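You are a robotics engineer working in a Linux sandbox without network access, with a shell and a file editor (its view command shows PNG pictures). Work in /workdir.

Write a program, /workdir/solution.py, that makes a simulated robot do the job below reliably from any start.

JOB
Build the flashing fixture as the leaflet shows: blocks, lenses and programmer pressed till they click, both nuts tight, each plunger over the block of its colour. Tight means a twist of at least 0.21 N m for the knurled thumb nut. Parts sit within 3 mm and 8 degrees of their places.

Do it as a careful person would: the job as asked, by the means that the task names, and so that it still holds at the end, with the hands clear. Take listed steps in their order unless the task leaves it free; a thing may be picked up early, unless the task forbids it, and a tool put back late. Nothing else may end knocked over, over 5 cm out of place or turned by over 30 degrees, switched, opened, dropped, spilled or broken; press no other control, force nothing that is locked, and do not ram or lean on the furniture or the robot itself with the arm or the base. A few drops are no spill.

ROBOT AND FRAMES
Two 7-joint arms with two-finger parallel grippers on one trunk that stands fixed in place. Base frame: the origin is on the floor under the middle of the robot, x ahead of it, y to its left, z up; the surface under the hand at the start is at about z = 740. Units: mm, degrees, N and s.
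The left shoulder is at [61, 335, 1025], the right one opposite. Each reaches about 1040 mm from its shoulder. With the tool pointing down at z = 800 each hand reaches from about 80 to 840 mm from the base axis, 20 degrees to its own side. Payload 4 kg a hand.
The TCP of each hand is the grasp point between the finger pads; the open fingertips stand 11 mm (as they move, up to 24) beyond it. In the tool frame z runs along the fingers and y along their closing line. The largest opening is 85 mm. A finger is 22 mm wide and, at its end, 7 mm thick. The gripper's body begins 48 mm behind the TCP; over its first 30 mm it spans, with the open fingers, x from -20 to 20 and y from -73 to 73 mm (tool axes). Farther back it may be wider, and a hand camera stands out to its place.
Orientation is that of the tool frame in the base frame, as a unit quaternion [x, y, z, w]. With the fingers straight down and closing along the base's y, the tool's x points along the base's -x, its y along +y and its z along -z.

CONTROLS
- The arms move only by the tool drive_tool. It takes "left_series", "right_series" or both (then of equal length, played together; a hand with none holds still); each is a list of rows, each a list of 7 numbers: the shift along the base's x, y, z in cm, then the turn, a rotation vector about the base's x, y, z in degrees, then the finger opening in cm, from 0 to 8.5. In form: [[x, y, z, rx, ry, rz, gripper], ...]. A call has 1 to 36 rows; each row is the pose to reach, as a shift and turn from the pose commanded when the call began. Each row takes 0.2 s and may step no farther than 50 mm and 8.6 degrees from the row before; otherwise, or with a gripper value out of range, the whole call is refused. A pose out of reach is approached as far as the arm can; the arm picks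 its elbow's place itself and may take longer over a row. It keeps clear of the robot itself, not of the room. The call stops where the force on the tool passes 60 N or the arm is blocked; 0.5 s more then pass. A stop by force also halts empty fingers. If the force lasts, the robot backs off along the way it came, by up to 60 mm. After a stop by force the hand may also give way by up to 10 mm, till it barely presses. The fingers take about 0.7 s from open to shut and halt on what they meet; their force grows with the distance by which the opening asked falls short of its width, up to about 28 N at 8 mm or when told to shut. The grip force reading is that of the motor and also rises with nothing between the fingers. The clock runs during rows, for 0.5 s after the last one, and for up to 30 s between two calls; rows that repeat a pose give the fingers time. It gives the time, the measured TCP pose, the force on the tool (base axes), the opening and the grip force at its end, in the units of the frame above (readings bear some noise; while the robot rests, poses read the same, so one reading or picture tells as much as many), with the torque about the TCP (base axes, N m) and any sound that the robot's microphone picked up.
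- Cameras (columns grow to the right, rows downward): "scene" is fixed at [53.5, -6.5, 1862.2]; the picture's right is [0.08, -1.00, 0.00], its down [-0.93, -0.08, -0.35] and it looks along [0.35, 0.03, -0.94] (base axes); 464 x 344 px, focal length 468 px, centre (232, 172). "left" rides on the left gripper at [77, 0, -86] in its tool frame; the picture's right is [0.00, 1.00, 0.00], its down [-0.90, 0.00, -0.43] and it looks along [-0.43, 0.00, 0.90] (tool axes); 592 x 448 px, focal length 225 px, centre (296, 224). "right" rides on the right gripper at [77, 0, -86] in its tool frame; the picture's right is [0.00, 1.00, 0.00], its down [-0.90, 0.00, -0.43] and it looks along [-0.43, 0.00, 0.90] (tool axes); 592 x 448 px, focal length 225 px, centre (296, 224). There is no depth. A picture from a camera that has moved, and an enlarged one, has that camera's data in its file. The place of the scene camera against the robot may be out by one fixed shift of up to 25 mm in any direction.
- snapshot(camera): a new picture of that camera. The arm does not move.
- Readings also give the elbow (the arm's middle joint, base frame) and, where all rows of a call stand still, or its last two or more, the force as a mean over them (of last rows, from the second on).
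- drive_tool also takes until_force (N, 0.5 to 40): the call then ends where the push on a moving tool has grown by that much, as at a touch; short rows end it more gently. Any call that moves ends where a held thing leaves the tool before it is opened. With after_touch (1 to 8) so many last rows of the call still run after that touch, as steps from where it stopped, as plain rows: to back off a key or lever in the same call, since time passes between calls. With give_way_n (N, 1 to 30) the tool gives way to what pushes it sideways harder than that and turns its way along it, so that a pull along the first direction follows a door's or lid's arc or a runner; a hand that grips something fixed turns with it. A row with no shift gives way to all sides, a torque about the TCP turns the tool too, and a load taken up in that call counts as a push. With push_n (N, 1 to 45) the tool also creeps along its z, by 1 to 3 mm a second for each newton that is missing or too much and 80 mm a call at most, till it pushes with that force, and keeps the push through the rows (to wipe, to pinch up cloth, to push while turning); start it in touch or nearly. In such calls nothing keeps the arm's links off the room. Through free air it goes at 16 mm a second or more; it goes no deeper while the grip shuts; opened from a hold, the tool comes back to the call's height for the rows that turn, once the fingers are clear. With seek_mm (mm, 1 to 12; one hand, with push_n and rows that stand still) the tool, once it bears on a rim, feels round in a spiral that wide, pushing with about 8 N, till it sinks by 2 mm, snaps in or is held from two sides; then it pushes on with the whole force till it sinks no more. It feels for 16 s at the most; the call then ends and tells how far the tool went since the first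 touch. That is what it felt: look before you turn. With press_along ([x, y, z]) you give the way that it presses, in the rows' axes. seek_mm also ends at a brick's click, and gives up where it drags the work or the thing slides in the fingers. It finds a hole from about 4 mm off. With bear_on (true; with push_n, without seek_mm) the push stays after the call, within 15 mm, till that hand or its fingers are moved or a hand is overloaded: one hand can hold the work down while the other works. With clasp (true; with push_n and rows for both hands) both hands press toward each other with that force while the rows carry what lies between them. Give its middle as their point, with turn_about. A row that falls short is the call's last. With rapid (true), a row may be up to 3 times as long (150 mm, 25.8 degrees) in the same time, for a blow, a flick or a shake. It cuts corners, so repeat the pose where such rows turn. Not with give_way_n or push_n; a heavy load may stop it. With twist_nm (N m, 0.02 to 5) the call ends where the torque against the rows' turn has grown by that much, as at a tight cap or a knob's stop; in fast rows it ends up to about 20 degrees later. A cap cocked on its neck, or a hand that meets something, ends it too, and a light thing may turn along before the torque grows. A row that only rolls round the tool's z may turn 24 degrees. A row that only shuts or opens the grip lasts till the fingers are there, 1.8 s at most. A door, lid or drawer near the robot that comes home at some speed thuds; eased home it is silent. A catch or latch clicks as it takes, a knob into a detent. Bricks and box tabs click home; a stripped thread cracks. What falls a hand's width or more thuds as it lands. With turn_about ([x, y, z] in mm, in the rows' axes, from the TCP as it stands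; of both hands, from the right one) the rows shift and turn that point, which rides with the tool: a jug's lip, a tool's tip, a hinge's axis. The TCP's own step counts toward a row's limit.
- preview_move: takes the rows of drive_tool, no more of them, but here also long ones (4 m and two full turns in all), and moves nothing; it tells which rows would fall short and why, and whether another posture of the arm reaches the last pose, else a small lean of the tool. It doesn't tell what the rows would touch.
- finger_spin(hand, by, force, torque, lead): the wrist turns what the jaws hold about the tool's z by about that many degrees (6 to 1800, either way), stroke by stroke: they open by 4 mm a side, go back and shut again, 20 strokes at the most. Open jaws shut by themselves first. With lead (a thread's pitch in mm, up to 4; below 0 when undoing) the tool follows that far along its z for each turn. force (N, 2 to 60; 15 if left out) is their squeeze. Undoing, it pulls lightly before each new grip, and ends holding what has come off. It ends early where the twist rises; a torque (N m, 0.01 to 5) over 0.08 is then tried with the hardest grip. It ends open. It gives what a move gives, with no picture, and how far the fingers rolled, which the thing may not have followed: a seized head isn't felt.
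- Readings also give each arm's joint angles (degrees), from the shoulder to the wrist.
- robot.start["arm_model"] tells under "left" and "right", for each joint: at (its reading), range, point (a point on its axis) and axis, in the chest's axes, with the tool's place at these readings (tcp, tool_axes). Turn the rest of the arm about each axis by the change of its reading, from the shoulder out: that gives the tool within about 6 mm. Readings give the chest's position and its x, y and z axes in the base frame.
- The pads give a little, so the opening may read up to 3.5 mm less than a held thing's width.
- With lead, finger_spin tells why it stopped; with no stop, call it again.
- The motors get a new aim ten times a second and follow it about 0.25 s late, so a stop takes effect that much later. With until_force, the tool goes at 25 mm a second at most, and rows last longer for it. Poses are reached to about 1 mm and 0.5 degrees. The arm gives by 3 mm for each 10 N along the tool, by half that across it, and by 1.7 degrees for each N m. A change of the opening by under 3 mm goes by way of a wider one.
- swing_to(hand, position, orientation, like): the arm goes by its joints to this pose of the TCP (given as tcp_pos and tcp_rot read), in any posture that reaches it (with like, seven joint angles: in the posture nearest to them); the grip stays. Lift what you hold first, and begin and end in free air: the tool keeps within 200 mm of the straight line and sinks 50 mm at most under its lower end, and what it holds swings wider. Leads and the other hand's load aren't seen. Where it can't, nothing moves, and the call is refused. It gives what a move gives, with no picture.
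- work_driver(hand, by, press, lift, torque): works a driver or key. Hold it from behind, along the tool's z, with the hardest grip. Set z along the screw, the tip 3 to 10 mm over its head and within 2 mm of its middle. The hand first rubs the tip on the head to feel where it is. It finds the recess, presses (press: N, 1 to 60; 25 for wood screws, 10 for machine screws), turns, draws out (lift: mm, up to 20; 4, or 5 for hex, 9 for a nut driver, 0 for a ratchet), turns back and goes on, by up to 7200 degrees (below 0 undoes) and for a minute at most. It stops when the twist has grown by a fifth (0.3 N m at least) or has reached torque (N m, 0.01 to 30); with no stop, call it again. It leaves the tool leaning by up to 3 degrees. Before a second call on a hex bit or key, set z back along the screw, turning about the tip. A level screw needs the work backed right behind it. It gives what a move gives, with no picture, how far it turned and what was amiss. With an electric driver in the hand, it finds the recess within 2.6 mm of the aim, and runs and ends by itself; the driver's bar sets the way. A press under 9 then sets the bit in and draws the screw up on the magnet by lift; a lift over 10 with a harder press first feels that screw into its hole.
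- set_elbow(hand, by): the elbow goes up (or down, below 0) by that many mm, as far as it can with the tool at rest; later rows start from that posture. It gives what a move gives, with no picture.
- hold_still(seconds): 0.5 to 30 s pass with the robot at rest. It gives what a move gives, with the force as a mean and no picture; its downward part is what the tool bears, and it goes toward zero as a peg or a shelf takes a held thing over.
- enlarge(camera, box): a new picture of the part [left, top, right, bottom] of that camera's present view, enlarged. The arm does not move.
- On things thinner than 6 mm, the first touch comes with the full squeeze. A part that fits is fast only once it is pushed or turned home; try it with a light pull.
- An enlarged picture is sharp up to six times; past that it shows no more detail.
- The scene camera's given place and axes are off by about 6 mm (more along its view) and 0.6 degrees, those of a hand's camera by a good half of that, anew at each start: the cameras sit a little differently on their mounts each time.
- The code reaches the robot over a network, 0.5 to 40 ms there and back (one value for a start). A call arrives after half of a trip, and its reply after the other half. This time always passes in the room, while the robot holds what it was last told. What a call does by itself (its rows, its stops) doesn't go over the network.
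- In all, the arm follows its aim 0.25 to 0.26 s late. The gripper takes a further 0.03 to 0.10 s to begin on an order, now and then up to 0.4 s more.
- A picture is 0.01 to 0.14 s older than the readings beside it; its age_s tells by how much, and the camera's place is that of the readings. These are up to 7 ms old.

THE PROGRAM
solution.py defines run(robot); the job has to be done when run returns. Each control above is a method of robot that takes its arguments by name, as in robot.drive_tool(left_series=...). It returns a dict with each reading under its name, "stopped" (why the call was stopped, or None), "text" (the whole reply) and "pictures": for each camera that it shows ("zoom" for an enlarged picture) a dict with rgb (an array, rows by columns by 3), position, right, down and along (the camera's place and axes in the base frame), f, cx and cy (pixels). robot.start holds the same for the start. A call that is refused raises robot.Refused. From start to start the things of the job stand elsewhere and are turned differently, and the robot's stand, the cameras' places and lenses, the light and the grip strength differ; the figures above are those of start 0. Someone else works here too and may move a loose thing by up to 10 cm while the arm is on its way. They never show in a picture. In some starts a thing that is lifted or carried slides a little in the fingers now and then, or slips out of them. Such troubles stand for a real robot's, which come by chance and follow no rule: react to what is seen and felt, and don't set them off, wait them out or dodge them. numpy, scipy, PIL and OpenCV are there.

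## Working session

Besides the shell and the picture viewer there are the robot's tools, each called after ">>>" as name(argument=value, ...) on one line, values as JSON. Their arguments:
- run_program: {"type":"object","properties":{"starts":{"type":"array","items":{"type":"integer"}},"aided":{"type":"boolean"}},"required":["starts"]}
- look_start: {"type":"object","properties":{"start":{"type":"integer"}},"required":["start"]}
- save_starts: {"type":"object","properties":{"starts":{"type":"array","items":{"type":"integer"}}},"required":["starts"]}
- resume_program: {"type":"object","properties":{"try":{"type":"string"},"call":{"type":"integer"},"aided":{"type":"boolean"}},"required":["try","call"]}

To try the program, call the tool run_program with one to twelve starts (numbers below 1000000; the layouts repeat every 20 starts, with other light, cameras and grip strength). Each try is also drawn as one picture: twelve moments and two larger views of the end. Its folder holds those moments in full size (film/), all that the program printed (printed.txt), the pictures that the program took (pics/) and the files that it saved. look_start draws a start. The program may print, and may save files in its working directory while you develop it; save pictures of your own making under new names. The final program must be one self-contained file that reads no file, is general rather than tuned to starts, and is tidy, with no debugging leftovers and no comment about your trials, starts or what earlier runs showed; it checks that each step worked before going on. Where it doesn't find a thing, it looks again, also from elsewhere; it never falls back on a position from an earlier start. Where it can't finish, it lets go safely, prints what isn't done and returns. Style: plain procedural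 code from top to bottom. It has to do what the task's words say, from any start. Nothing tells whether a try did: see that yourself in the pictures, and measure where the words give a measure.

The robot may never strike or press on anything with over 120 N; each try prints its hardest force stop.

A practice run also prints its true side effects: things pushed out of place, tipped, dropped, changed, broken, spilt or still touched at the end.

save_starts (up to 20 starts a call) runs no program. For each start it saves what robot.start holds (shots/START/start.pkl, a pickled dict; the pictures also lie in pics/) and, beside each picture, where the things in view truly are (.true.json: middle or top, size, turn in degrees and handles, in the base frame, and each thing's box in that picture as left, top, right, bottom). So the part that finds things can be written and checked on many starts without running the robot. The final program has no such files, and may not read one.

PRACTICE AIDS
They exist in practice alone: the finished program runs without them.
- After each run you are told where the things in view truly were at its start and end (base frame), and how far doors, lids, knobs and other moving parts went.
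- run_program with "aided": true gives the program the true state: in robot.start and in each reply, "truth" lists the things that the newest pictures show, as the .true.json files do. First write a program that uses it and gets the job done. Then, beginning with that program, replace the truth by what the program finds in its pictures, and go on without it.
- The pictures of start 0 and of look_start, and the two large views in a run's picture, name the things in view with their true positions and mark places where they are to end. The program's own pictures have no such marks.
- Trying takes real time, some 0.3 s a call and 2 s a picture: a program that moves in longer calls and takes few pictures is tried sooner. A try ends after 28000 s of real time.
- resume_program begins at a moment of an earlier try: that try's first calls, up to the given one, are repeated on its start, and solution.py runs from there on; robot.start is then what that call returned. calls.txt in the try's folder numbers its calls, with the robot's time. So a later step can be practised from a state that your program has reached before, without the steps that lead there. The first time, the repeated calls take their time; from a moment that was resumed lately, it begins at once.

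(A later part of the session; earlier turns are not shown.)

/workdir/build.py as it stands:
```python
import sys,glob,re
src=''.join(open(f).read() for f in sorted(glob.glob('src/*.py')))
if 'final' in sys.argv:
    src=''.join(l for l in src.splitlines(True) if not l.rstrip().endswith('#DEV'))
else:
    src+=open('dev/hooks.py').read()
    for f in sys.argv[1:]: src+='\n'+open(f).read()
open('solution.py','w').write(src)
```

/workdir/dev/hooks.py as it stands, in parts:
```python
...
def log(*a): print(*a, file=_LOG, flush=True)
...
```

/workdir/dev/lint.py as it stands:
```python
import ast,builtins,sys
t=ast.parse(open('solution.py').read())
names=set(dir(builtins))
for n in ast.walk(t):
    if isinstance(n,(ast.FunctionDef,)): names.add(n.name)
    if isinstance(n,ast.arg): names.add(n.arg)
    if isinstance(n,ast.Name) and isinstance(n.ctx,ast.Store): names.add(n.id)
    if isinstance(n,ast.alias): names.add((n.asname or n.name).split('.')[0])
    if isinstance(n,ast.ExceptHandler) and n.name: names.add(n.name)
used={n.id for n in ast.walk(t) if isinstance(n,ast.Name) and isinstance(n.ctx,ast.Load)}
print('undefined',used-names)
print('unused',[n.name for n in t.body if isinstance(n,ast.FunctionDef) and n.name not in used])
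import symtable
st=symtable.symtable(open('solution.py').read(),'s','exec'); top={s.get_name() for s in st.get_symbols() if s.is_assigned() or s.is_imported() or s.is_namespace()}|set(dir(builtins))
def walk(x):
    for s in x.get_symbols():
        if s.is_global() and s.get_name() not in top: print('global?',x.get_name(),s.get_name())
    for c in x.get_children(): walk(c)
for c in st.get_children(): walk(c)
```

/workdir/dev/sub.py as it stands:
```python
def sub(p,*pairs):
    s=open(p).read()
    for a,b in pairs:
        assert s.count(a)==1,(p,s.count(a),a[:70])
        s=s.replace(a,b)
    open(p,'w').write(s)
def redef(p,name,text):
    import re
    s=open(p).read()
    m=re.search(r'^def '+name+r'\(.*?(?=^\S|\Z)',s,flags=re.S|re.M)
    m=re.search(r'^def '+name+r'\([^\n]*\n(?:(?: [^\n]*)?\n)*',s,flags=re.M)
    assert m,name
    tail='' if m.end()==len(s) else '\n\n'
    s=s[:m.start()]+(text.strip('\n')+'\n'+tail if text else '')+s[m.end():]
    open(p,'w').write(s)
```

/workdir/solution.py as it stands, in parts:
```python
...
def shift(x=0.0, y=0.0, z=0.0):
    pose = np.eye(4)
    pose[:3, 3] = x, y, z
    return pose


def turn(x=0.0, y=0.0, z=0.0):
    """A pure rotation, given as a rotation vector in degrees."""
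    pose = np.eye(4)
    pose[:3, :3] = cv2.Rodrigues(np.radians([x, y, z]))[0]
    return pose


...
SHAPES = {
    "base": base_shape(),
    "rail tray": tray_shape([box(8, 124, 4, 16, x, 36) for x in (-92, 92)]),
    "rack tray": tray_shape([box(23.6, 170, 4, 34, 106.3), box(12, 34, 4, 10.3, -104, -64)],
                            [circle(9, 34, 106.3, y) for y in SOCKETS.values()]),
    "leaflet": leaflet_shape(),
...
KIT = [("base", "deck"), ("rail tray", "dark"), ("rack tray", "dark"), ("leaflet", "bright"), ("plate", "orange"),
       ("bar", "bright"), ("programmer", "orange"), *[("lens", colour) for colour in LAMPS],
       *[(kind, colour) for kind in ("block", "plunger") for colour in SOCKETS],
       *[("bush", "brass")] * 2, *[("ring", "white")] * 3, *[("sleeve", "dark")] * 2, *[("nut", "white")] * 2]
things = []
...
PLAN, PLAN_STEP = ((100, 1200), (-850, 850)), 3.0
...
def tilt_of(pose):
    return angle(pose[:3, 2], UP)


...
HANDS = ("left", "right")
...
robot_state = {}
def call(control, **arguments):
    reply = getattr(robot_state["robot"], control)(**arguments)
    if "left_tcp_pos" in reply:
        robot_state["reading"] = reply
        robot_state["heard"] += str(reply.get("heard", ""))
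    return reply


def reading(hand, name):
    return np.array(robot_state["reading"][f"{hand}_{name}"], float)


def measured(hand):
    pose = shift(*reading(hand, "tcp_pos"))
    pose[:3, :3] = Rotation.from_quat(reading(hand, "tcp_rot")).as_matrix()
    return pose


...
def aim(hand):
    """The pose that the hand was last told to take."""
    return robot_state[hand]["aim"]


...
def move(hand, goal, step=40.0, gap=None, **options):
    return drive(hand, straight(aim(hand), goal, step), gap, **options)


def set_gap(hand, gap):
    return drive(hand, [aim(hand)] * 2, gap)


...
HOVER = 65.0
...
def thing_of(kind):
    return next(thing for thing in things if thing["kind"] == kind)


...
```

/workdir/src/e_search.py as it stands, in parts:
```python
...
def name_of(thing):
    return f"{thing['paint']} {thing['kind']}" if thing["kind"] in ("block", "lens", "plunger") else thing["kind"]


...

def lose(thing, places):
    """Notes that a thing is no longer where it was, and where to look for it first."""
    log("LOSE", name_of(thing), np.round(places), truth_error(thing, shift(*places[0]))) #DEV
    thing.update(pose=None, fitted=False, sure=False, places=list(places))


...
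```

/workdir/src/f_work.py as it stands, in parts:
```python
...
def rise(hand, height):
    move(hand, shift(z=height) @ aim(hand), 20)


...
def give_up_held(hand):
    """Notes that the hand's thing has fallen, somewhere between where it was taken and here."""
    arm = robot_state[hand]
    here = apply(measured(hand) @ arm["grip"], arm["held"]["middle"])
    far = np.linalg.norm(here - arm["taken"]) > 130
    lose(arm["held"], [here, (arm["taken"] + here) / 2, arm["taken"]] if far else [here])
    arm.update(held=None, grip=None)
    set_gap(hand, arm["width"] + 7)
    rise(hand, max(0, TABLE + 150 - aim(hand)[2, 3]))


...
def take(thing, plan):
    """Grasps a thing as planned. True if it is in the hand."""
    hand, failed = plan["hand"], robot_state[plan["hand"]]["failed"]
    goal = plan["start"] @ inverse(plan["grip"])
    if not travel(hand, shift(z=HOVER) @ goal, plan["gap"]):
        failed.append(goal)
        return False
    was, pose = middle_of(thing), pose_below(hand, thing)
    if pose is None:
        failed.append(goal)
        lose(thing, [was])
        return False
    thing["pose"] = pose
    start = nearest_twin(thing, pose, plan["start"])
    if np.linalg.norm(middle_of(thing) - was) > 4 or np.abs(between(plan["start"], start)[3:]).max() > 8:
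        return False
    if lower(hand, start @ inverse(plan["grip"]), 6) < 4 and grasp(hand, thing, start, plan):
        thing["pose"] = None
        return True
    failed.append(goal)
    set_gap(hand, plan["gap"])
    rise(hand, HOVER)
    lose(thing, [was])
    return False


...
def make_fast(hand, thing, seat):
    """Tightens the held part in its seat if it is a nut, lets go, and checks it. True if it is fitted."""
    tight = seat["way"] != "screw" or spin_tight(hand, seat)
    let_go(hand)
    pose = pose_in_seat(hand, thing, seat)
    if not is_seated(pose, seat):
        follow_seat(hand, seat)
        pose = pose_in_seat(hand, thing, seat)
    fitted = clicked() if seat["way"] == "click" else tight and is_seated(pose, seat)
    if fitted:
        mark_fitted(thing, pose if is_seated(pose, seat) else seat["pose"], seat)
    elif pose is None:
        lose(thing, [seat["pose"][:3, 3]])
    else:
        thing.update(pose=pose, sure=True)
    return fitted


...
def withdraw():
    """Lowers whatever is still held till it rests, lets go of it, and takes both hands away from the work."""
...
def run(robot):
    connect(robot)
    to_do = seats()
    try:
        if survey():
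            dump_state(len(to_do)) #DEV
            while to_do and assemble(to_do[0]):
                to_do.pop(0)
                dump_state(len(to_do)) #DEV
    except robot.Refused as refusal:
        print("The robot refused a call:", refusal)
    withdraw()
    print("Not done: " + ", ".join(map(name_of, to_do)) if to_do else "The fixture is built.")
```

```bash
cd /workdir; export OMP_NUM_THREADS=1 OPENBLAS_NUM_THREADS=1; cat > /tmp/ed.py <<'EOF'
exec(open('dev/sub.py').read())
sub('src/e_search.py',
('''    thing.update(pose=None, fitted=False, sure=False, places=list(places))
''','''    print(f"The {name_of(thing)} {how}; looking for it.")
    thing.update(pose=None, fitted=False, sure=False, places=list(places))
'''),
('def lose(thing, places):','def lose(thing, places, how="is not where it was"):'))
sub('src/f_work.py',
('''arm["taken"]] if far else [here])''','''arm["taken"]] if far else [here], "has slipped out")'''),
('''    rise(hand, HOVER)
    lose(thing, [was])
''','''    rise(hand, HOVER)
    lose(thing, [was], "was not grasped")
'''),
('''        lose(thing, [seat["pose"][:3, 3]])
''','''        lose(thing, [seat["pose"][:3, 3]], "is not in its seat")
'''),
('''        print("The robot refused a call:", refusal)
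    withdraw()
''','''        print("The robot refused a call:", refusal)
    with suppress(robot.Refused):
        withdraw()
'''))
EOF
python3 /tmp/ed.py; cat > dev/jam.py <<'EOF'

import random as _random
LIMIT = 3000
_seats = seats
def seats(): return [s for s in _seats() if s['kind'] in ('bush', 'plate', 'sleeve', 'bar')]
_LEFT = dict(plate=2, bar=1)
_lower = lower
def lower(hand, *a):
    r = _lower(hand, *a)
    arm = robot_state[hand]
    if __import__('sys')._getframe(1).f_code.co_name == 'feed_in' and arm['held'] and _LEFT.get(arm['held']['kind']):
        kind = arm['held']['kind']; _LEFT[kind] -= 1
        R = _random.Random(int(robot_state['reading']['clock'] * 10))
        pose = measured(hand) @ arm['grip']
        move(hand, pose @ turn(y=R.choice((-1, 1)) * R.uniform(1, 2.4)) @ inverse(pose) @ aim(hand))
        _lower(hand, shift(z=-R.uniform(2, 12)) @ aim(hand), 4, 1.0)
        pose = measured(hand) @ arm['grip']
        if kind == 'plate': move(hand, pose @ turn(y=np.sign(-pose[2, 0]) * R.uniform(1, 3)) @ inverse(pose) @ aim(hand))
        log('INJECT', kind, (measured(hand) @ arm['grip'])[:3, 3], tilt_of(measured(hand) @ arm['grip']))
        set_gap(hand, arm['width'] + 9); call('hold_still', seconds=1); set_gap(hand, 0)
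    return r
EOF
python3 build.py dev/jam.py; python3 dev/lint.py | head -3
```

```text
undefined set()
unused ['run', 'probe']
```

>>> run_program(starts=[311,306,304,313,316,318], aided=true)

```text
start 311: the program ran to its end; ended at 382 s after 214 calls; force stops 0; side effects: none; picture: runs/024_start311/film.png
truly, at the start (base frame, mm): blue fixture base middle [488.0, 159.0, 798.0], turned 176.0 degrees; brown nest plate middle [505.0, 487.0, 760.0], turned 0.0 degrees; silver bridge bar middle [505.0, 417.0, 761.0], turned 0.0 degrees; short brass bush middle [602.0, 258.0, 748.0], turned 105.0 degrees; long black sleeve middle [701.0, 354.0, 760.0], turned 131.0 degrees; short brass bush middle [327.0, 268.0, 748.0], turned -142.0 degrees; long black sleeve middle [519.0, 366.0, 764.0], turned -57.0 degrees; white nest ring middle [351.0, 35.0, 748.0], turned 176.0 degrees; red plunger middle [528.0, 13.0, 748.0], turned 106.0 degrees; white nest ring middle [466.0, -68.0, 752.0], turned 137.0 degrees; yellow plunger middle [457.0, 16.0, 748.0], turned 151.0 degrees; white nest ring middle [531.0, -387.0, 748.0], turned -109.0 degrees; blue plunger middle [471.0, -275.0, 756.0], turned -171.0 degrees; knurled thumb nut middle [637.0, 23.0, 747.0], turned 68.0 degrees; knurled thumb nut middle [572.0, -84.0, 751.0], turned 64.0 degrees; red probe block middle [570.0, -251.0, 756.0], turned -47.0 degrees
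truly, at the end (base frame, mm): blue fixture base middle [488.0, 159.0, 798.0], turned 176.0 degrees; brown nest plate middle [489.0, 159.0, 784.0], turned -4.0 degrees; silver bridge bar middle [488.0, 160.0, 833.0], turned -4.0 degrees; short brass bush middle [603.0, 151.0, 772.0], turned 105.0 degrees; long black sleeve middle [373.0, 168.0, 808.0], turned 102.0 degrees; short brass bush middle [373.0, 168.0, 772.0], turned -152.0 degrees; long black sleeve middle [602.0, 152.0, 808.0], turned -77.0 degrees; white nest ring middle [351.0, 35.0, 748.0], turned 176.0 degrees; red plunger middle [528.0, 13.0, 748.0], turned 106.0 degrees; white nest ring middle [466.0, -68.0, 752.0], turned 137.0 degrees; yellow plunger middle [457.0, 16.0, 748.0], turned 151.0 degrees; white nest ring middle [531.0, -387.0, 748.0], turned -109.0 degrees; blue plunger middle [471.0, -275.0, 756.0], turned -171.0 degrees; knurled thumb nut middle [637.0, 23.0, 747.0], turned 68.0 degrees; knurled thumb nut middle [572.0, -84.0, 751.0], turned 64.0 degrees; red probe block middle [570.0, -251.0, 756.0], turned -47.0 degrees
The plate has slipped out; looking for it.
The bar has slipped out; looking for it.
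The fixture is built.

start 306: the program ran to its end; ended at 381 s after 212 calls; force stops 0; side effects: none; picture: runs/024_start306/film.png
truly, at the start (base frame, mm): blue fixture base middle [540.0, 180.0, 798.0], turned -90.0 degrees; brown nest plate middle [504.0, 544.0, 760.0], turned -2.0 degrees; silver bridge bar middle [502.0, 474.0, 761.0], turned -2.0 degrees; short brass bush middle [372.0, 424.0, 752.0], turned 45.0 degrees; long black sleeve middle [392.0, 260.0, 760.0], turned -55.0 degrees; short brass bush middle [668.0, 319.0, 748.0], turned -49.0 degrees; long black sleeve middle [697.0, 396.0, 760.0], turned 1.0 degrees; white nest ring middle [675.0, 46.0, 748.0], turned 171.0 degrees; red plunger middle [480.0, -4.0, 756.0], turned 50.0 degrees; white nest ring middle [532.0, -95.0, 752.0], turned 61.0 degrees; yellow plunger middle [418.0, -196.0, 752.0], turned 116.0 degrees; white nest ring middle [465.0, -256.0, 750.0], turned -105.0 degrees; blue plunger middle [557.0, -292.0, 748.0], turned 98.0 degrees; knurled thumb nut middle [723.0, -264.0, 747.0], turned 164.0 degrees; knurled thumb nut middle [776.0, -136.0, 747.0], turned -23.0 degrees; red probe block middle [426.0, 84.0, 752.0], turned 6.0 degrees
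truly, at the end (base frame, mm): blue fixture base middle [540.0, 180.0, 798.0], turned -90.0 degrees; brown nest plate middle [540.0, 180.0, 784.0], turned -90.0 degrees; silver bridge bar middle [540.0, 180.0, 833.0], turned -90.0 degrees; short brass bush middle [539.0, 65.0, 772.0], turned 21.0 degrees; long black sleeve middle [540.0, 295.0, 808.0], turned -45.0 degrees; short brass bush middle [540.0, 295.0, 772.0], turned -67.0 degrees; long black sleeve middle [540.0, 65.0, 808.0], turned -47.0 degrees; white nest ring middle [675.0, 46.0, 748.0], turned 171.0 degrees; red plunger middle [480.0, -4.0, 756.0], turned 50.0 degrees; white nest ring middle [532.0, -95.0, 752.0], turned 61.0 degrees; yellow plunger middle [418.0, -196.0, 752.0], turned 116.0 degrees; white nest ring middle [465.0, -256.0, 750.0], turned -105.0 degrees; blue plunger middle [557.0, -292.0, 748.0], turned 98.0 degrees; knurled thumb nut middle [723.0, -264.0, 747.0], turned 164.0 degrees; knurled thumb nut middle [776.0, -136.0, 747.0], turned -23.0 degrees; red probe block middle [426.0, 84.0, 752.0], turned 6.0 degrees
The plate has slipped out; looking for it.
The bar has slipped out; looking for it.
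The fixture is built.

start 304: the program ran to its end; ended at 439 s after 251 calls; force stops 0; side effects: none; picture: runs/024_start304/film.png
truly, at the start (base frame, mm): blue fixture base middle [462.0, 206.0, 798.0], turned 35.0 degrees; brown nest plate middle [501.0, 534.0, 760.0], turned 0.0 degrees; silver bridge bar middle [501.0, 464.0, 761.0], turned 0.0 degrees; short brass bush middle [401.0, 400.0, 752.0], turned -90.0 degrees; long black sleeve middle [680.0, 253.0, 760.0], turned -35.0 degrees; short brass bush middle [419.0, 367.0, 752.0], turned 90.0 degrees; long black sleeve middle [501.0, 662.0, 760.0], turned 86.0 degrees; white nest ring middle [667.0, 83.0, 748.0], turned -8.0 degrees; red plunger middle [340.0, -188.0, 754.0], turned -76.0 degrees; white nest ring middle [457.0, -178.0, 752.0], turned 63.0 degrees; yellow plunger middle [395.0, 46.0, 748.0], turned -59.0 degrees; white nest ring middle [779.0, -71.0, 748.0], turned -81.0 degrees; blue plunger middle [588.0, -223.0, 755.0], turned 115.0 degrees; knurled thumb nut middle [538.0, -111.0, 751.0], turned 165.0 degrees; knurled thumb nut middle [406.0, -264.0, 747.0], turned 167.0 degrees; red probe block middle [391.0, -119.0, 756.0], turned -45.0 degrees
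truly, at the end (base frame, mm): blue fixture base middle [462.0, 206.0, 798.0], turned 35.0 degrees; brown nest plate middle [461.0, 206.0, 784.0], turned 34.0 degrees; silver bridge bar middle [462.0, 207.0, 833.0], turned 34.0 degrees; short brass bush middle [367.0, 141.0, 772.0], turned -105.0 degrees; long black sleeve middle [557.0, 271.0, 808.0], turned -28.0 degrees; short brass bush middle [557.0, 272.0, 772.0], turned 74.0 degrees; long black sleeve middle [367.0, 140.0, 808.0], turned 8.0 degrees; white nest ring middle [667.0, 83.0, 748.0], turned -8.0 degrees; red plunger middle [340.0, -188.0, 754.0], turned -76.0 degrees; white nest ring middle [457.0, -178.0, 752.0], turned 63.0 degrees; yellow plunger middle [395.0, 46.0, 748.0], turned -59.0 degrees; white nest ring middle [779.0, -71.0, 748.0], turned -81.0 degrees; blue plunger middle [588.0, -223.0, 755.0], turned 115.0 degrees; knurled thumb nut middle [538.0, -111.0, 751.0], turned 165.0 degrees; knurled thumb nut middle [406.0, -264.0, 747.0], turned 167.0 degrees; red probe block middle [391.0, -119.0, 756.0], turned -45.0 degrees
The bush is not where it was; looking for it.
The plate has slipped out; looking for it.
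The bar has slipped out; looking for it.
The bar has slipped out; looking for it.
The fixture is built.

start 313: the program ran to its end; ended at 404 s after 216 calls; force stops 0; side effects: none; picture: runs/024_start313/film.png
truly, at the start (base frame, mm): blue fixture base middle [440.0, 80.0, 798.0], turned -90.0 degrees; brown nest plate middle [424.0, 432.0, 760.0], turned -1.0 degrees; silver bridge bar middle [423.0, 362.0, 761.0], turned -1.0 degrees; short brass bush middle [329.0, 146.0, 748.0], turned 25.0 degrees; long black sleeve middle [274.0, 187.0, 760.0], turned 168.0 degrees; short brass bush middle [457.0, 299.0, 752.0], turned 27.0 degrees; long black sleeve middle [552.0, 284.0, 764.0], turned 20.0 degrees; white nest ring middle [441.0, -142.0, 752.0], turned -59.0 degrees; red plunger middle [703.0, -178.0, 748.0], turned 121.0 degrees; white nest ring middle [572.0, -10.0, 748.0], turned -47.0 degrees; yellow plunger middle [345.0, 50.0, 748.0], turned 171.0 degrees; white nest ring middle [362.0, -127.0, 752.0], turned -55.0 degrees; blue plunger middle [485.0, -328.0, 756.0], turned -155.0 degrees; knurled thumb nut middle [274.0, -255.0, 751.0], turned 127.0 degrees; knurled thumb nut middle [304.0, -45.0, 747.0], turned -151.0 degrees; red probe block middle [453.0, -248.0, 756.0], turned -147.0 degrees
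truly, at the end (base frame, mm): blue fixture base middle [440.0, 80.0, 798.0], turned -90.0 degrees; brown nest plate middle [440.0, 80.0, 784.0], turned -90.0 degrees; silver bridge bar middle [440.0, 80.0, 833.0], turned -90.0 degrees; short brass bush middle [440.0, -34.0, 772.0], turned -14.0 degrees; long black sleeve middle [440.0, -35.0, 808.0], turned 137.0 degrees; short brass bush middle [440.0, 196.0, 772.0], turned 12.0 degrees; long black sleeve middle [440.0, 195.0, 808.0], turned -4.0 degrees; white nest ring middle [441.0, -142.0, 752.0], turned -59.0 degrees; red plunger middle [703.0, -178.0, 748.0], turned 121.0 degrees; white nest ring middle [572.0, -10.0, 748.0], turned -47.0 degrees; yellow plunger middle [345.0, 50.0, 748.0], turned 171.0 degrees; white nest ring middle [362.0, -127.0, 752.0], turned -55.0 degrees; blue plunger middle [485.0, -328.0, 756.0], turned -155.0 degrees; knurled thumb nut middle [274.0, -255.0, 751.0], turned 127.0 degrees; knurled thumb nut middle [304.0, -45.0, 747.0], turned -151.0 degrees; red probe block middle [453.0, -248.0, 756.0], turned -147.0 degrees
The plate has slipped out; looking for it.
The bar has slipped out; looking for it.
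The fixture is built.

start 316: the program ran to its end; ended at 378 s after 212 calls; force stops 0; side effects: none; picture: runs/024_start316/film.png
truly, at the start (base frame, mm): blue fixture base middle [540.0, 180.0, 798.0], turned -90.0 degrees; brown nest plate middle [517.0, 559.0, 760.0], turned 1.0 degrees; silver bridge bar middle [519.0, 489.0, 761.0], turned 1.0 degrees; short brass bush middle [660.0, 421.0, 752.0], turned 85.0 degrees; long black sleeve middle [380.0, 281.0, 760.0], turned -78.0 degrees; short brass bush middle [674.0, 253.0, 748.0], turned 148.0 degrees; long black sleeve middle [507.0, 430.0, 764.0], turned -31.0 degrees; white nest ring middle [647.0, 79.0, 748.0], turned -175.0 degrees; red plunger middle [567.0, -244.0, 754.0], turned 45.0 degrees; white nest ring middle [352.0, 56.0, 748.0], turned -135.0 degrees; yellow plunger middle [655.0, -127.0, 758.0], turned 102.0 degrees; white nest ring middle [440.0, -312.0, 748.0], turned 166.0 degrees; blue plunger middle [676.0, -278.0, 748.0], turned 70.0 degrees; knurled thumb nut middle [516.0, -279.0, 747.0], turned 95.0 degrees; knurled thumb nut middle [348.0, 205.0, 747.0], turned 13.0 degrees; red probe block middle [397.0, 177.0, 752.0], turned -157.0 degrees
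truly, at the end (base frame, mm): blue fixture base middle [540.0, 180.0, 798.0], turned -90.0 degrees; brown nest plate middle [541.0, 180.0, 784.0], turned -90.0 degrees; silver bridge bar middle [539.0, 180.0, 833.0], turned -90.0 degrees; short brass bush middle [540.0, 66.0, 772.0], turned 52.0 degrees; long black sleeve middle [540.0, 66.0, 808.0], turned -103.0 degrees; short brass bush middle [540.0, 295.0, 772.0], turned 163.0 degrees; long black sleeve middle [540.0, 295.0, 808.0], turned -40.0 degrees; white nest ring middle [647.0, 79.0, 748.0], turned -175.0 degrees; red plunger middle [567.0, -244.0, 754.0], turned 45.0 degrees; white nest ring middle [352.0, 56.0, 748.0], turned -135.0 degrees; yellow plunger middle [655.0, -127.0, 758.0], turned 102.0 degrees; white nest ring middle [440.0, -312.0, 748.0], turned 166.0 degrees; blue plunger middle [676.0, -278.0, 748.0], turned 70.0 degrees; knurled thumb nut middle [516.0, -279.0, 747.0], turned 95.0 degrees; knurled thumb nut middle [348.0, 205.0, 747.0], turned 13.0 degrees; red probe block middle [397.0, 177.0, 752.0], turned -157.0 degrees
The plate has slipped out; looking for it.
The bar has slipped out; looking for it.
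The fixture is built.

start 318: the program ran to its end; ended at 423 s after 230 calls; force stops 0; side effects: none; picture: runs/024_start318/film.png
truly, at the start (base frame, mm): blue fixture base middle [490.0, -20.0, 798.0], turned -90.0 degrees; brown nest plate middle [440.0, 354.0, 760.0], turned 3.0 degrees; silver bridge bar middle [443.0, 284.0, 761.0], turned 3.0 degrees; short brass bush middle [291.0, 112.0, 748.0], turned 54.0 degrees; long black sleeve middle [286.0, -6.0, 760.0], turned 117.0 degrees; short brass bush middle [633.0, -17.0, 748.0], turned -154.0 degrees; long black sleeve middle [576.0, -92.0, 760.0], turned -72.0 degrees; white nest ring middle [373.0, -56.0, 748.0], turned 136.0 degrees; red plunger middle [617.0, -314.0, 754.0], turned 36.0 degrees; white nest ring middle [289.0, -152.0, 748.0], turned -90.0 degrees; yellow plunger middle [539.0, -418.0, 756.0], turned -162.0 degrees; white nest ring middle [476.0, -394.0, 752.0], turned -57.0 degrees; blue plunger middle [311.0, -362.0, 756.0], turned 48.0 degrees; knurled thumb nut middle [279.0, -245.0, 747.0], turned 19.0 degrees; knurled thumb nut middle [584.0, -146.0, 747.0], turned 113.0 degrees; red probe block middle [359.0, -214.0, 756.0], turned -102.0 degrees
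truly, at the end (base frame, mm): blue fixture base middle [490.0, -20.0, 798.0], turned -90.0 degrees; brown nest plate middle [490.0, -21.0, 784.0], turned -90.0 degrees; silver bridge bar middle [490.0, -20.0, 833.0], turned -90.0 degrees; short brass bush middle [490.0, 95.0, 772.0], turned 60.0 degrees; long black sleeve middle [490.0, 95.0, 808.0], turned 146.0 degrees; short brass bush middle [490.0, -135.0, 772.0], turned 172.0 degrees; long black sleeve middle [490.0, -134.0, 808.0], turned -54.0 degrees; white nest ring middle [373.0, -56.0, 748.0], turned 136.0 degrees; red plunger middle [617.0, -314.0, 754.0], turned 36.0 degrees; white nest ring middle [289.0, -152.0, 748.0], turned -90.0 degrees; yellow plunger middle [539.0, -418.0, 756.0], turned -162.0 degrees; white nest ring middle [476.0, -394.0, 752.0], turned -57.0 degrees; blue plunger middle [311.0, -362.0, 756.0], turned 48.0 degrees; knurled thumb nut middle [279.0, -245.0, 747.0], turned 19.0 degrees; knurled thumb nut middle [584.0, -146.0, 747.0], turned 113.0 degrees; red probe block middle [359.0, -214.0, 756.0], turned -102.0 degrees
The bush is not where it was; looking for it.
The plate has slipped out; looking for it.
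The bar has slipped out; looking for it.
The fixture is built.
```

```bash
cd /workdir; grep -H 'INJECT\|INSEAT\|LOSE bush\|SEARCH' runs/024_start*/log.txt | cut -c15-190
```

```text
304/log.txt:LOSE bush [[401. 401. 752.]] T[-18.1  33.6   8. ] yaw 0.0/90.0 tilt 0.0/0
304/log.txt:SEARCH bush True
304/log.txt:INJECT plate [462.66 206.77 856.91] 3.309972987031492
304/log.txt:INSEAT plate 3 0.9082702103320689 [-0.41 -0.56 -0.27 -0.08 -0.   -0.08] T[ 0.7 -0.2 -0.1] yaw 34.5/34.0 tilt 0.1/0
304/log.txt:SEARCH bar True
304/log.txt:INJECT bar [462.61 206.21 853.51] 2.098639568834388
304/log.txt:INSEAT bar 3 0.8508641484753781 [ 0.5   0.65  0.01  0.11  0.01 -0.27] T[ 0.5 -0.2  0.2] yaw 34.5/34.0 tilt 0.2/0
306/log.txt:INJECT plate [540.66 180.78 853.18] 3.4607622910026294
306/log.txt:INSEAT plate 3 0.9652211041417752 [ 0.15  0.23 -0.54 -0.13  0.05 -0.05] T[ 0.2  0.3 -0.6] yaw -90.0/-90.0 tilt 0.1/0
306/log.txt:INJECT bar [539.98 180.06 850.36] 1.3811726435361542
306/log.txt:INSEAT bar 3 0.9320558214886152 [ 0.26 -0.13  0.73 -0.02 -0.21 -0.12] T[ 0.3 -0.1  0.7] yaw -90.0/-90.0 tilt 0.2/0
311/log.txt:INJECT plate [487.39 159.14 851.82] 3.799246224987867
311/log.txt:INSEAT plate 3 0.8830743100581651 [ 0.83  0.06 -0.18  0.12 -0.05  0.09] T[-0.1  0.3 -0.1] yaw 176.1/-4.0 tilt 0.3/0
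311/log.txt:INJECT bar [488.52 159.26 851.49] 1.745207504760305
311/log.txt:INSEAT bar 3 0.979006356882829 [-0.18  0.53 -0.24  0.07  0.02  0.01] T[-0.  -0.1 -0.1] yaw 176.0/-4.0 tilt 0.2/0
313/log.txt:INJECT plate [440.61  79.35 856.84] 3.83834215070915
313/log.txt:INSEAT plate 3 0.8757698806481158 [-0.41 -0.27  0.08 -0.09 -0.15  0.02] T[-0.3 -0.4  0.1] yaw -90.0/-90.0 tilt 0.2/0
313/log.txt:INJECT bar [440.24  80.62 854.02] 1.467481798786674
313/log.txt:INSEAT bar 3 0.8534519007075495 [-0.13  0.22  0.2  -0.01 -0.08  0.11] T[0.  0.1 0.2] yaw -89.8/-90.0 tilt 0.1/0
316/log.txt:INJECT plate [540.19 179.94 850.48] 2.7445087370708037
316/log.txt:INSEAT plate 3 0.9717476065208598 [ 0.57 -0.54 -0.69 -0.05  0.13 -0.01] T[-0.8 -0.2 -0.6] yaw -90.0/-90.0 tilt 0.2/0
316/log.txt:INJECT bar [540.32 180.32 858.11] 2.156144369890407
316/log.txt:INSEAT bar 3 0.9826731004219812 [-0.62 -0.2   0.16  0.12 -0.64 -0.12] T[0.2 0.1 0.3] yaw -90.0/-90.0 tilt 0.6/0
318/log.txt:LOSE bush [[291. 112. 748.]] T[-29.8  69.8   8. ] yaw 0.0/54.0 tilt 0.0/0
318/log.txt:SEARCH bush True
318/log.txt:INJECT plate [489.88 -20.42 857.62] 2.93391362090118
318/log.txt:INSEAT plate 3 0.9227850565081781 [-0.49 -0.38 -0.39 -0.15 -0.14 -0.01] T[-0.3  0.5 -0.5] yaw -90.0/-90.0 tilt 0.1/0
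318/log.txt:INJECT bar [490.49 -20.29 857.22] 2.1487417572386898
318/log.txt:INSEAT bar 3 0.9814357813088694 [-0.43 -0.33 -0.13 -0.11  0.02 -0.01] T[-0.2 -0.5 -0.2] yaw -89.9/-90.0 tilt 0.1/0
```

```bash
cd /workdir; grep -n -A12 'INJECT plate' runs/022_start306/log.txt | cut -c1-170; sed -n 278,288p runs/022_start306/calls.txt; cat > dev/res306.py <<'EOF'

LIMIT = 3000
def survey():
    S = _pickle.loads(bytes.fromhex(_HEX))
    for t, s in zip(things, S['things']): t.update(s)
    for h in HANDS: robot_state[h].update({k: S['arms'][h][k] for k in ('mount', 'grey', 'lens')}, gap=float(reading(h, 'finger_gap')))
    shape = (len(np.arange(*PLAN[1], PLAN_STEP)), len(np.arange(*PLAN[0], PLAN_STEP)))
    robot_state['table'] = cv2.distanceTransform(np.unpackbits(S['table'])[:shape[0] * shape[1]].reshape(shape), cv2.DIST_L2, 5) * PLAN_STEP
    lose(thing_of('plate'), [np.array([538., 180, 874])], 'has slipped out')
    return True
_seats = seats
def seats(): return _seats()[8:10]
_connect = connect
def connect(robot):
    S = _pickle.loads(bytes.fromhex(_HEX))
    r = robot.hold_still(seconds=0.5)
    robot_state.update(robot=robot, reading=r, heard="")
    things[:] = [dict(SHAPES[kind], kind=kind, paint=paint, pose=None, fitted=False, sure=False, places=[]) for kind, paint in KIT]
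    for h in HANDS: robot_state[h] = dict(S['arms'][h], aim=measured(h), samples=1, held=None, grip=None, failed=[])
EOF
python3 - <<'EOF'
open('/workdir/dev/known_BIG306.py','w').write('_HEX = "%s"\n'%open('/workdir/runs/022_start306/state8.pkl','rb').read().hex())
EOF
python3 build.py dev/known_BIG306.py dev/res306.py; wc -c solution.py
```

```text
313:INJECT plate B [538.03 179.9  869.41]
314-  #280 480.9 [826] drive {'left_series': 2} [537.9, 179.1, 890.0] F[-0.2, -0.6, 0.0] T0.0 g63.4/0.0 j[5, 36, -19, 88, 13, 58, 61]
315-  #282 483.9 [829] drive {'left_series': 2} [537.9, 179.1, 890.0] F[-0.2, -0.1, 0.2] T-0.01 g0.2/20.9 j[5, 36, -19, 88, 13, 58, 61]
316-LOSE plate [[538. 180. 874.]
317- [521. 362. 817.]
318- [504. 544. 760.]] T[-2.1  0.1 56.6] yaw 0.0/-90.0 tilt 0.0/7
319-  #283 485.5 [831] drive {'left_series': 2} [537.9, 179.1, 890.0] F[0.5, -0.4, 0.9] T0.01 g60.9/0.2 j[5, 36, -19, 88, 13, 58, 61]
320-  #284 486.2 [831] drive {'left_series': 1} [537.9, 179.1, 890.0] F[1.7, 0.1, 0.1] T0.01 g60.9/0.1 j[5, 36, -19, 88, 13, 58, 61]
321-  #285 488.8 [834] drive {'left_series': 10} [512.1, 252.0, 1059.3] F[0.0, 0.0, -0.7] T0.01 g60.9/0.0 j[-1, 22, -17, 78, 6, 81, 54]
322-  pic 74 (call 287)
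323-  #288 495.1 [841] drive {'left_series': 23} [335.0, 145.0, 959.7] F[-0.2, -0.3, -0.5] T-0.02 g60.9/0.1 j[73, 10, 3, 131, 52, 54, -97]
324-  pic 75 (call 290)
325-  #291 500.4 [847] drive {'left_series': 18} [489.9, 225.4, 1060.2] F[0.7, 0.1, 0.3] T0.04 g60.9/0.1 j[3, 15, 11, 93, -32, 74, -49]
278 475.9 s drive_tool
279 479.8 s drive_tool
280 480.9 s drive_tool
281 482.4 s hold_still
282 483.9 s drive_tool
283 485.5 s drive_tool
284 486.2 s drive_tool
285 488.8 s drive_tool
286 489.9 s hold_still
287 489.9 s enlarge
288 495.1 s drive_tool
172047 solution.py
```

>>> resume_program(try="022_start306", call=284, aided=true)

```text
start 306: the program ran to its end; ended at 608 s after 64 calls; force stops 0; side effects: none; picture: runs/025_start306/film.png
truly, at the start (base frame, mm): blue fixture base middle [540.0, 180.0, 798.0], turned -90.0 degrees; brown nest plate middle [504.0, 544.0, 760.0], turned -2.0 degrees; silver bridge bar middle [502.0, 474.0, 761.0], turned -2.0 degrees; short brass bush middle [372.0, 424.0, 752.0], turned 45.0 degrees; long black sleeve middle [392.0, 260.0, 760.0], turned -55.0 degrees; short brass bush middle [668.0, 319.0, 748.0], turned -49.0 degrees; long black sleeve middle [697.0, 396.0, 760.0], turned 1.0 degrees; white nest ring middle [675.0, 46.0, 748.0], turned 171.0 degrees; red plunger middle [480.0, -4.0, 756.0], turned 50.0 degrees; white nest ring middle [532.0, -95.0, 752.0], turned 61.0 degrees; yellow plunger middle [418.0, -196.0, 752.0], turned 116.0 degrees; white nest ring middle [465.0, -256.0, 750.0], turned -105.0 degrees; blue plunger middle [557.0, -292.0, 748.0], turned 98.0 degrees; knurled thumb nut middle [723.0, -264.0, 747.0], turned 164.0 degrees; knurled thumb nut middle [776.0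, -136.0, 747.0], turned -23.0 degrees; red probe block middle [426.0, 84.0, 752.0], turned 6.0 degrees
truly, at the end (base frame, mm): blue fixture base middle [540.0, 180.0, 798.0], turned -90.0 degrees; brown nest plate middle [541.0, 179.0, 784.0], turned -90.0 degrees; silver bridge bar middle [502.0, 474.0, 761.0], turned -2.0 degrees; short brass bush middle [540.0, 65.0, 772.0], turned 10.0 degrees; long black sleeve middle [392.0, 260.0, 760.0], turned -55.0 degrees; short brass bush middle [540.0, 295.0, 772.0], turned -51.0 degrees; long black sleeve middle [697.0, 396.0, 760.0], turned 1.0 degrees; white nest ring middle [675.0, 46.0, 748.0], turned 171.0 degrees; red plunger middle [480.0, -4.0, 756.0], turned 50.0 degrees; white nest ring middle [541.0, 242.0, 789.0], turned 54.0 degrees; yellow plunger middle [418.0, -196.0, 752.0], turned 116.0 degrees; white nest ring middle [465.0, -256.0, 750.0], turned -105.0 degrees; blue plunger middle [557.0, -292.0, 748.0], turned 98.0 degrees; knurled thumb nut middle [723.0, -264.0, 747.0], turned 164.0 degrees; knurled thumb nut middle [776.0, -136.0, 747.0], turned -23.0 degrees; red probe block middle [540.0, 242.0, 777.0], turned -90.0 degrees
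The plate has slipped out; looking for it.
The fixture is built.
```

```bash
cd /workdir; grep -v '^  pic' runs/025_start306/log.txt | cut -c1-175 | sed -n 1,48p; python3 build.py final; python3 dev/lint.py; awk 'length>120' solution.py | wc -l; grep -c 'DEV\|log(' solution.py; grep -n 'open(\|import ' solution.py; diff dev/final_v1.py solution.py
```

```text
LOSE plate [[538. 180. 874.]] None
DONE 18 call 0 clock 487.2 MB 85
  #1 489.9 [514] drive {'left_series': 10} [513.3, 252.7, 1060.3] F[-0.1, 0.4, -0.8] T0.01 g60.8/0.2 j[-1, 22, -17, 78, 6, 81, 55]
  #4 496.2 [521] drive {'left_series': 23} [336.7, 145.9, 959.9] F[-0.2, 0.0, 0.2] T-0.04 g60.8/0.0 j[74, 10, 3, 131, 53, 54, -98]
  #7 501.5 [528] drive {'left_series': 18} [491.0, 225.8, 1060.3] F[-0.7, 0.6, -0.9] T0.02 g60.8/0.0 j[3, 15, 11, 93, -32, 74, -49]
INSEAT plate 3 0.8965714024411467 [ 0.03  0.52 37.13  6.71 -2.55  0.  ] T[-0.4  0.2  0.1] yaw -89.9/-90.0 tilt 7.3/7
JOB plate slide left 2.3 0.0 [   0.     0.    19.5   -0.  -180.    -0. ]
  #10 513.7 [544] drive {'left_series': 28} [540.8, 180.1, 902.5] F[0.0, 0.4, 0.1] T0.03 g70.2/0.1 j[14, 35, -13, 87, 17, 60, 57]
PICK plate [ 0.3  -0.5  -0.06 -0.02 -0.01  0.  ] 0.9303746740002944 T[-0.1 -0.3  0. ] yaw -89.9/-90.0 tilt 7.2/7
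  #13 518.2 [550] drive {'left_series': 14, 'until_force': 6} [539.4, 178.4, 836.2] F[0.1, 0.6, -0.2] T0.0 g70.2/0.0 j[15, 40, -12, 92, 19, 51, 54]
  #14 519.6 [552] drive {'left_series': 2} [538.9, 178.3, 836.6] F[0.3, 0.0, 0.1] T-0.01 g53.8/30.0 j[15, 40, -12, 92, 19, 51, 54]
GRIP plate [ 0.19 -0.03  0.    0.    0.01  0.02] 0.8916934728622437
  #17 521.4 [556] drive {'left_series': 1} [539.6, 180.1, 836.8] F[-1.6, 0.1, 0.5] T-0.05 g53.8/30.4 j[8, 40, -16, 91, 14, 50, 61]
  #18 522.8 [558] drive {'left_series': 4} [539.9, 180.5, 901.6] F[-0.6, -0.9, -2.6] T0.03 g53.8/30.9 j[6, 35, -18, 87, 12, 59, 63]
  #19 524.1 [560] drive {'left_series': 4} [539.4, 180.3, 889.0] F[-0.1, 0.2, -1.7] T0.0 g53.8/30.7 j[6, 36, -18, 88, 12, 58, 62]
HAND plate [-0.    0.01 -0.94] 0.2938307821750641 T[-0.5 -0.2 -0.6] yaw 90.0/-90.0 tilt 0.3/6
SLID [-0.4  -0.01  0.1   0.01 -5.17 -0.03] 0.8940252329172947 T[-0.5 -0.1 -0.7] yaw 90.1/-90.0 tilt 5.4/6
HOST [ 0.11 -0.09  0.07] (0.48115283250808716, np.float64(0.5477582846003899)) T[-0.2  0.  -0. ] yaw -89.9/-90.0 tilt 0.1/0
  #23 527.0 [567] drive {'left_series': 1} [540.6, 182.7, 889.5] F[-0.1, 0.6, -0.9] T0.0 g53.8/30.5 j[1, 36, -20, 90, 8, 55, 68]
  #24 527.9 [569] drive {'left_series': 2, 'until_force': 6} [540.0, 181.9, 879.6] F[-0.4, 0.1, -1.2] T0.04 g53.8/30.3 j[1, 37, -20, 90, 9, 53, 67]
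ENTER [ 0.2  -0.16 -1.05 -0.19  0.04 -0.04]
  #25 531.1 [574] drive {'left_series': 13, 'until_force': 7} [539.9, 181.7, 867.0] F[0.4, 1.0, -0.3] T0.02 g53.8/30.9 j[1, 38, -20, 91, 9, 52, 67]
  #26 537.2 [585] drive {'left_series': 28, 'until_force': 8} [540.5, 181.3, 799.7] F[-0.7, 0.2, 3.4] T0.01 g53.8/30.6 j[3, 44, -17, 95, 10, 42, 67]
FEED 0.049686647209568946 [-0.7  0.2  3.4]
HOME True [ 0.7  -0.76  0.05 -0.35  0.04 -0.12] [-0.7  0.2  3.4]
  #27 538.3 [586] drive {'left_series': 3} [540.5, 182.1, 799.1] F[0.1, -0.2, -1.6] T0.01 g61.3/0.0 j[4, 44, -17, 94, 10, 42, 67]
  #28 539.7 [588] drive {'left_series': 4} [540.4, 181.2, 865.3] F[-0.5, -0.1, 0.1] T0.01 g61.3/0.0 j[2, 38, -19, 91, 8, 51, 68]
END plate [ 0.55 -0.49 -0.54] [0.97 0.97 0.97 0.32 0.12 0.13 0.07 0.05 0.07 0.07 0.08 0.08 0.12 0.16] T[ 0.4  0.6 -0.6] yaw -90.0/-90.0 tilt 0.0/0
DONE 19 call 30 clock 540.7 MB 141
  #31 547.3 [597] drive {'left_series': 28} [319.2, 719.4, 1073.6] F[0.8, 0.1, 0.2] T-0.02 g61.3/0.0 j[-43, 22, 22, 75, -8, 85, 7]
  #32 552.3 [602] drive {'right_series': 22} [406.5, -207.2, 882.2] F[0.1, 0.8, -0.4] T-0.01 g22.9/0.1 j[35, 21, 20, 116, -10, 44, -49]
  #35 558.0 [608] drive {'right_series': 20} [489.4, -262.6, 898.6] F[0.4, 1.0, -0.7] T0.02 g22.9/0.0 j[22, 42, -2, 82, 21, 81, 52]
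  #38 561.9 [612] drive {'right_series': 11} [459.7, -356.3, 862.0] F[0.1, -0.5, -0.1] T0.0 g22.9/0.0 j[-17, 44, -4, 86, -12, 78, 65]
INSPECT ring 3 (np.float64(0.8864976788965256), np.float64(7.553410707013957), 'T[0.3 0.5 0.5] yaw 0.3/-105.0 tilt 7.6/7')
SEARCH ring True
JOB ring slide left 1.9 0.0 [   0.      0.     30.12   -0.   -180.     -0.  ]
  #41 572.5 [629] drive {'right_series': 22} [319.4, -720.5, 1073.2] F[0.4, 0.1, 0.1] T0.0 g22.9/0.1 j[-40, 22, 26, 75, -10, 84, 9]
  #42 579.4 [634] drive {'left_series': 30} [530.6, -96.2, 839.0] F[-0.2, -1.3, -0.8] T0.02 g64.4/0.0 j[36, 56, -16, 56, 14, 69, -13]
PICK ring [ 0.14 -0.08 -0.01 -0.   -0.    0.  ] 0.9409273394262068 T[ 0.1  0.3 -0.2] yaw -0.0/61.0 tilt 0.0/0
  #45 583.9 [640] drive {'left_series': 14, 'until_force': 6} [533.1, -93.9, 774.3] F[-0.2, 0.0, -0.3] T0.02 g64.4/0.1 j[35, 61, -15, 59, 15, 62, -13]
  #46 585.5 [642] drive {'left_series': 2} [533.0, -94.2, 774.8] F[-0.1, 0.8, 0.1] T-0.04 g47.7/30.8 j[35, 61, -15, 59, 15, 62, -13]
GRIP ring [-0.26 -0.1  -0.14  0.   -0.08 -0.  ] 0.93977952003479
  #49 588.0 [648] drive {'left_series': 4} [532.5, -93.5, 837.6] F[0.9, 0.2, -0.6] T0.0 g47.7/30.9 j[35, 56, -16, 57, 14, 69, -12]
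  #50 592.2 [654] drive {'left_series': 18} [538.5, 240.0, 830.1] F[0.8, 0.0, -0.2] T0.0 g47.7/30.8 j[-1, 40, -18, 95, 15, 48, 21]
HAND ring [ 0.    0.   -0.13] 0.8678567409515381 T[ 0.3  0.4 -0.4] yaw 135.2/53.0 tilt 0.0/0
HOST [ 0.5   0.14 -0.03] (0.7309228181838989, np.float64(0.13060428849902533)) T[ 0.3  0.2 -0. ] yaw -90.0/-90.0 tilt 0.1/0
HOST2 [-0.16 -0.15  0.05] (0.7627121210098267, np.float64(0.7243346007604563)) T[ 0.7  0.6 -0. ] yaw -89.9/-90.0 tilt 0.0/0
  #54 594.2 [659] drive {'left_series': 1} [540.2, 241.4, 831.6] F[-0.4, -0.7, 0.5] T0.0 g47.7/30.7 j[-1, 40, -18, 94, 15, 48, 22]
undefined set()
unused ['run']
0
1
5:from contextlib import suppress
7:import cv2
8:import numpy as np
9:from numpy.linalg import inv as inverse
10:from scipy.spatial import cKDTree
11:from scipy.spatial.transform import Rotation
1454c1454
< def lose(thing, places):
---
> def lose(thing, places, how="is not where it was"):
1455a1456
>     print(f"The {name_of(thing)} {how}; looking for it.")
1631c1632
<     lose(arm["held"], [here, (arm["taken"] + here) / 2, arm["taken"]] if far else [here])
---
>     lose(arm["held"], [here, (arm["taken"] + here) / 2, arm["taken"]] if far else [here], "has slipped out")
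1693c1694
<     lose(thing, [was])
---
>     lose(thing, [was], "was not grasped")
2036c2037
<         lose(thing, [seat["pose"][:3, 3]])
---
>         lose(thing, [seat["pose"][:3, 3]], "is not in its seat")
2138c2139,2140
<     withdraw()
---
>     with suppress(robot.Refused):
>         withdraw()
```

```bash
cd /workdir; cp solution.py dev/final_v2.py; grep -n 'log(' solution.py
```

```text
724:    strange = (np.abs(np.log((picture["image"] + 12) / background)).max(2) > 0.27).astype(np.uint8)
```

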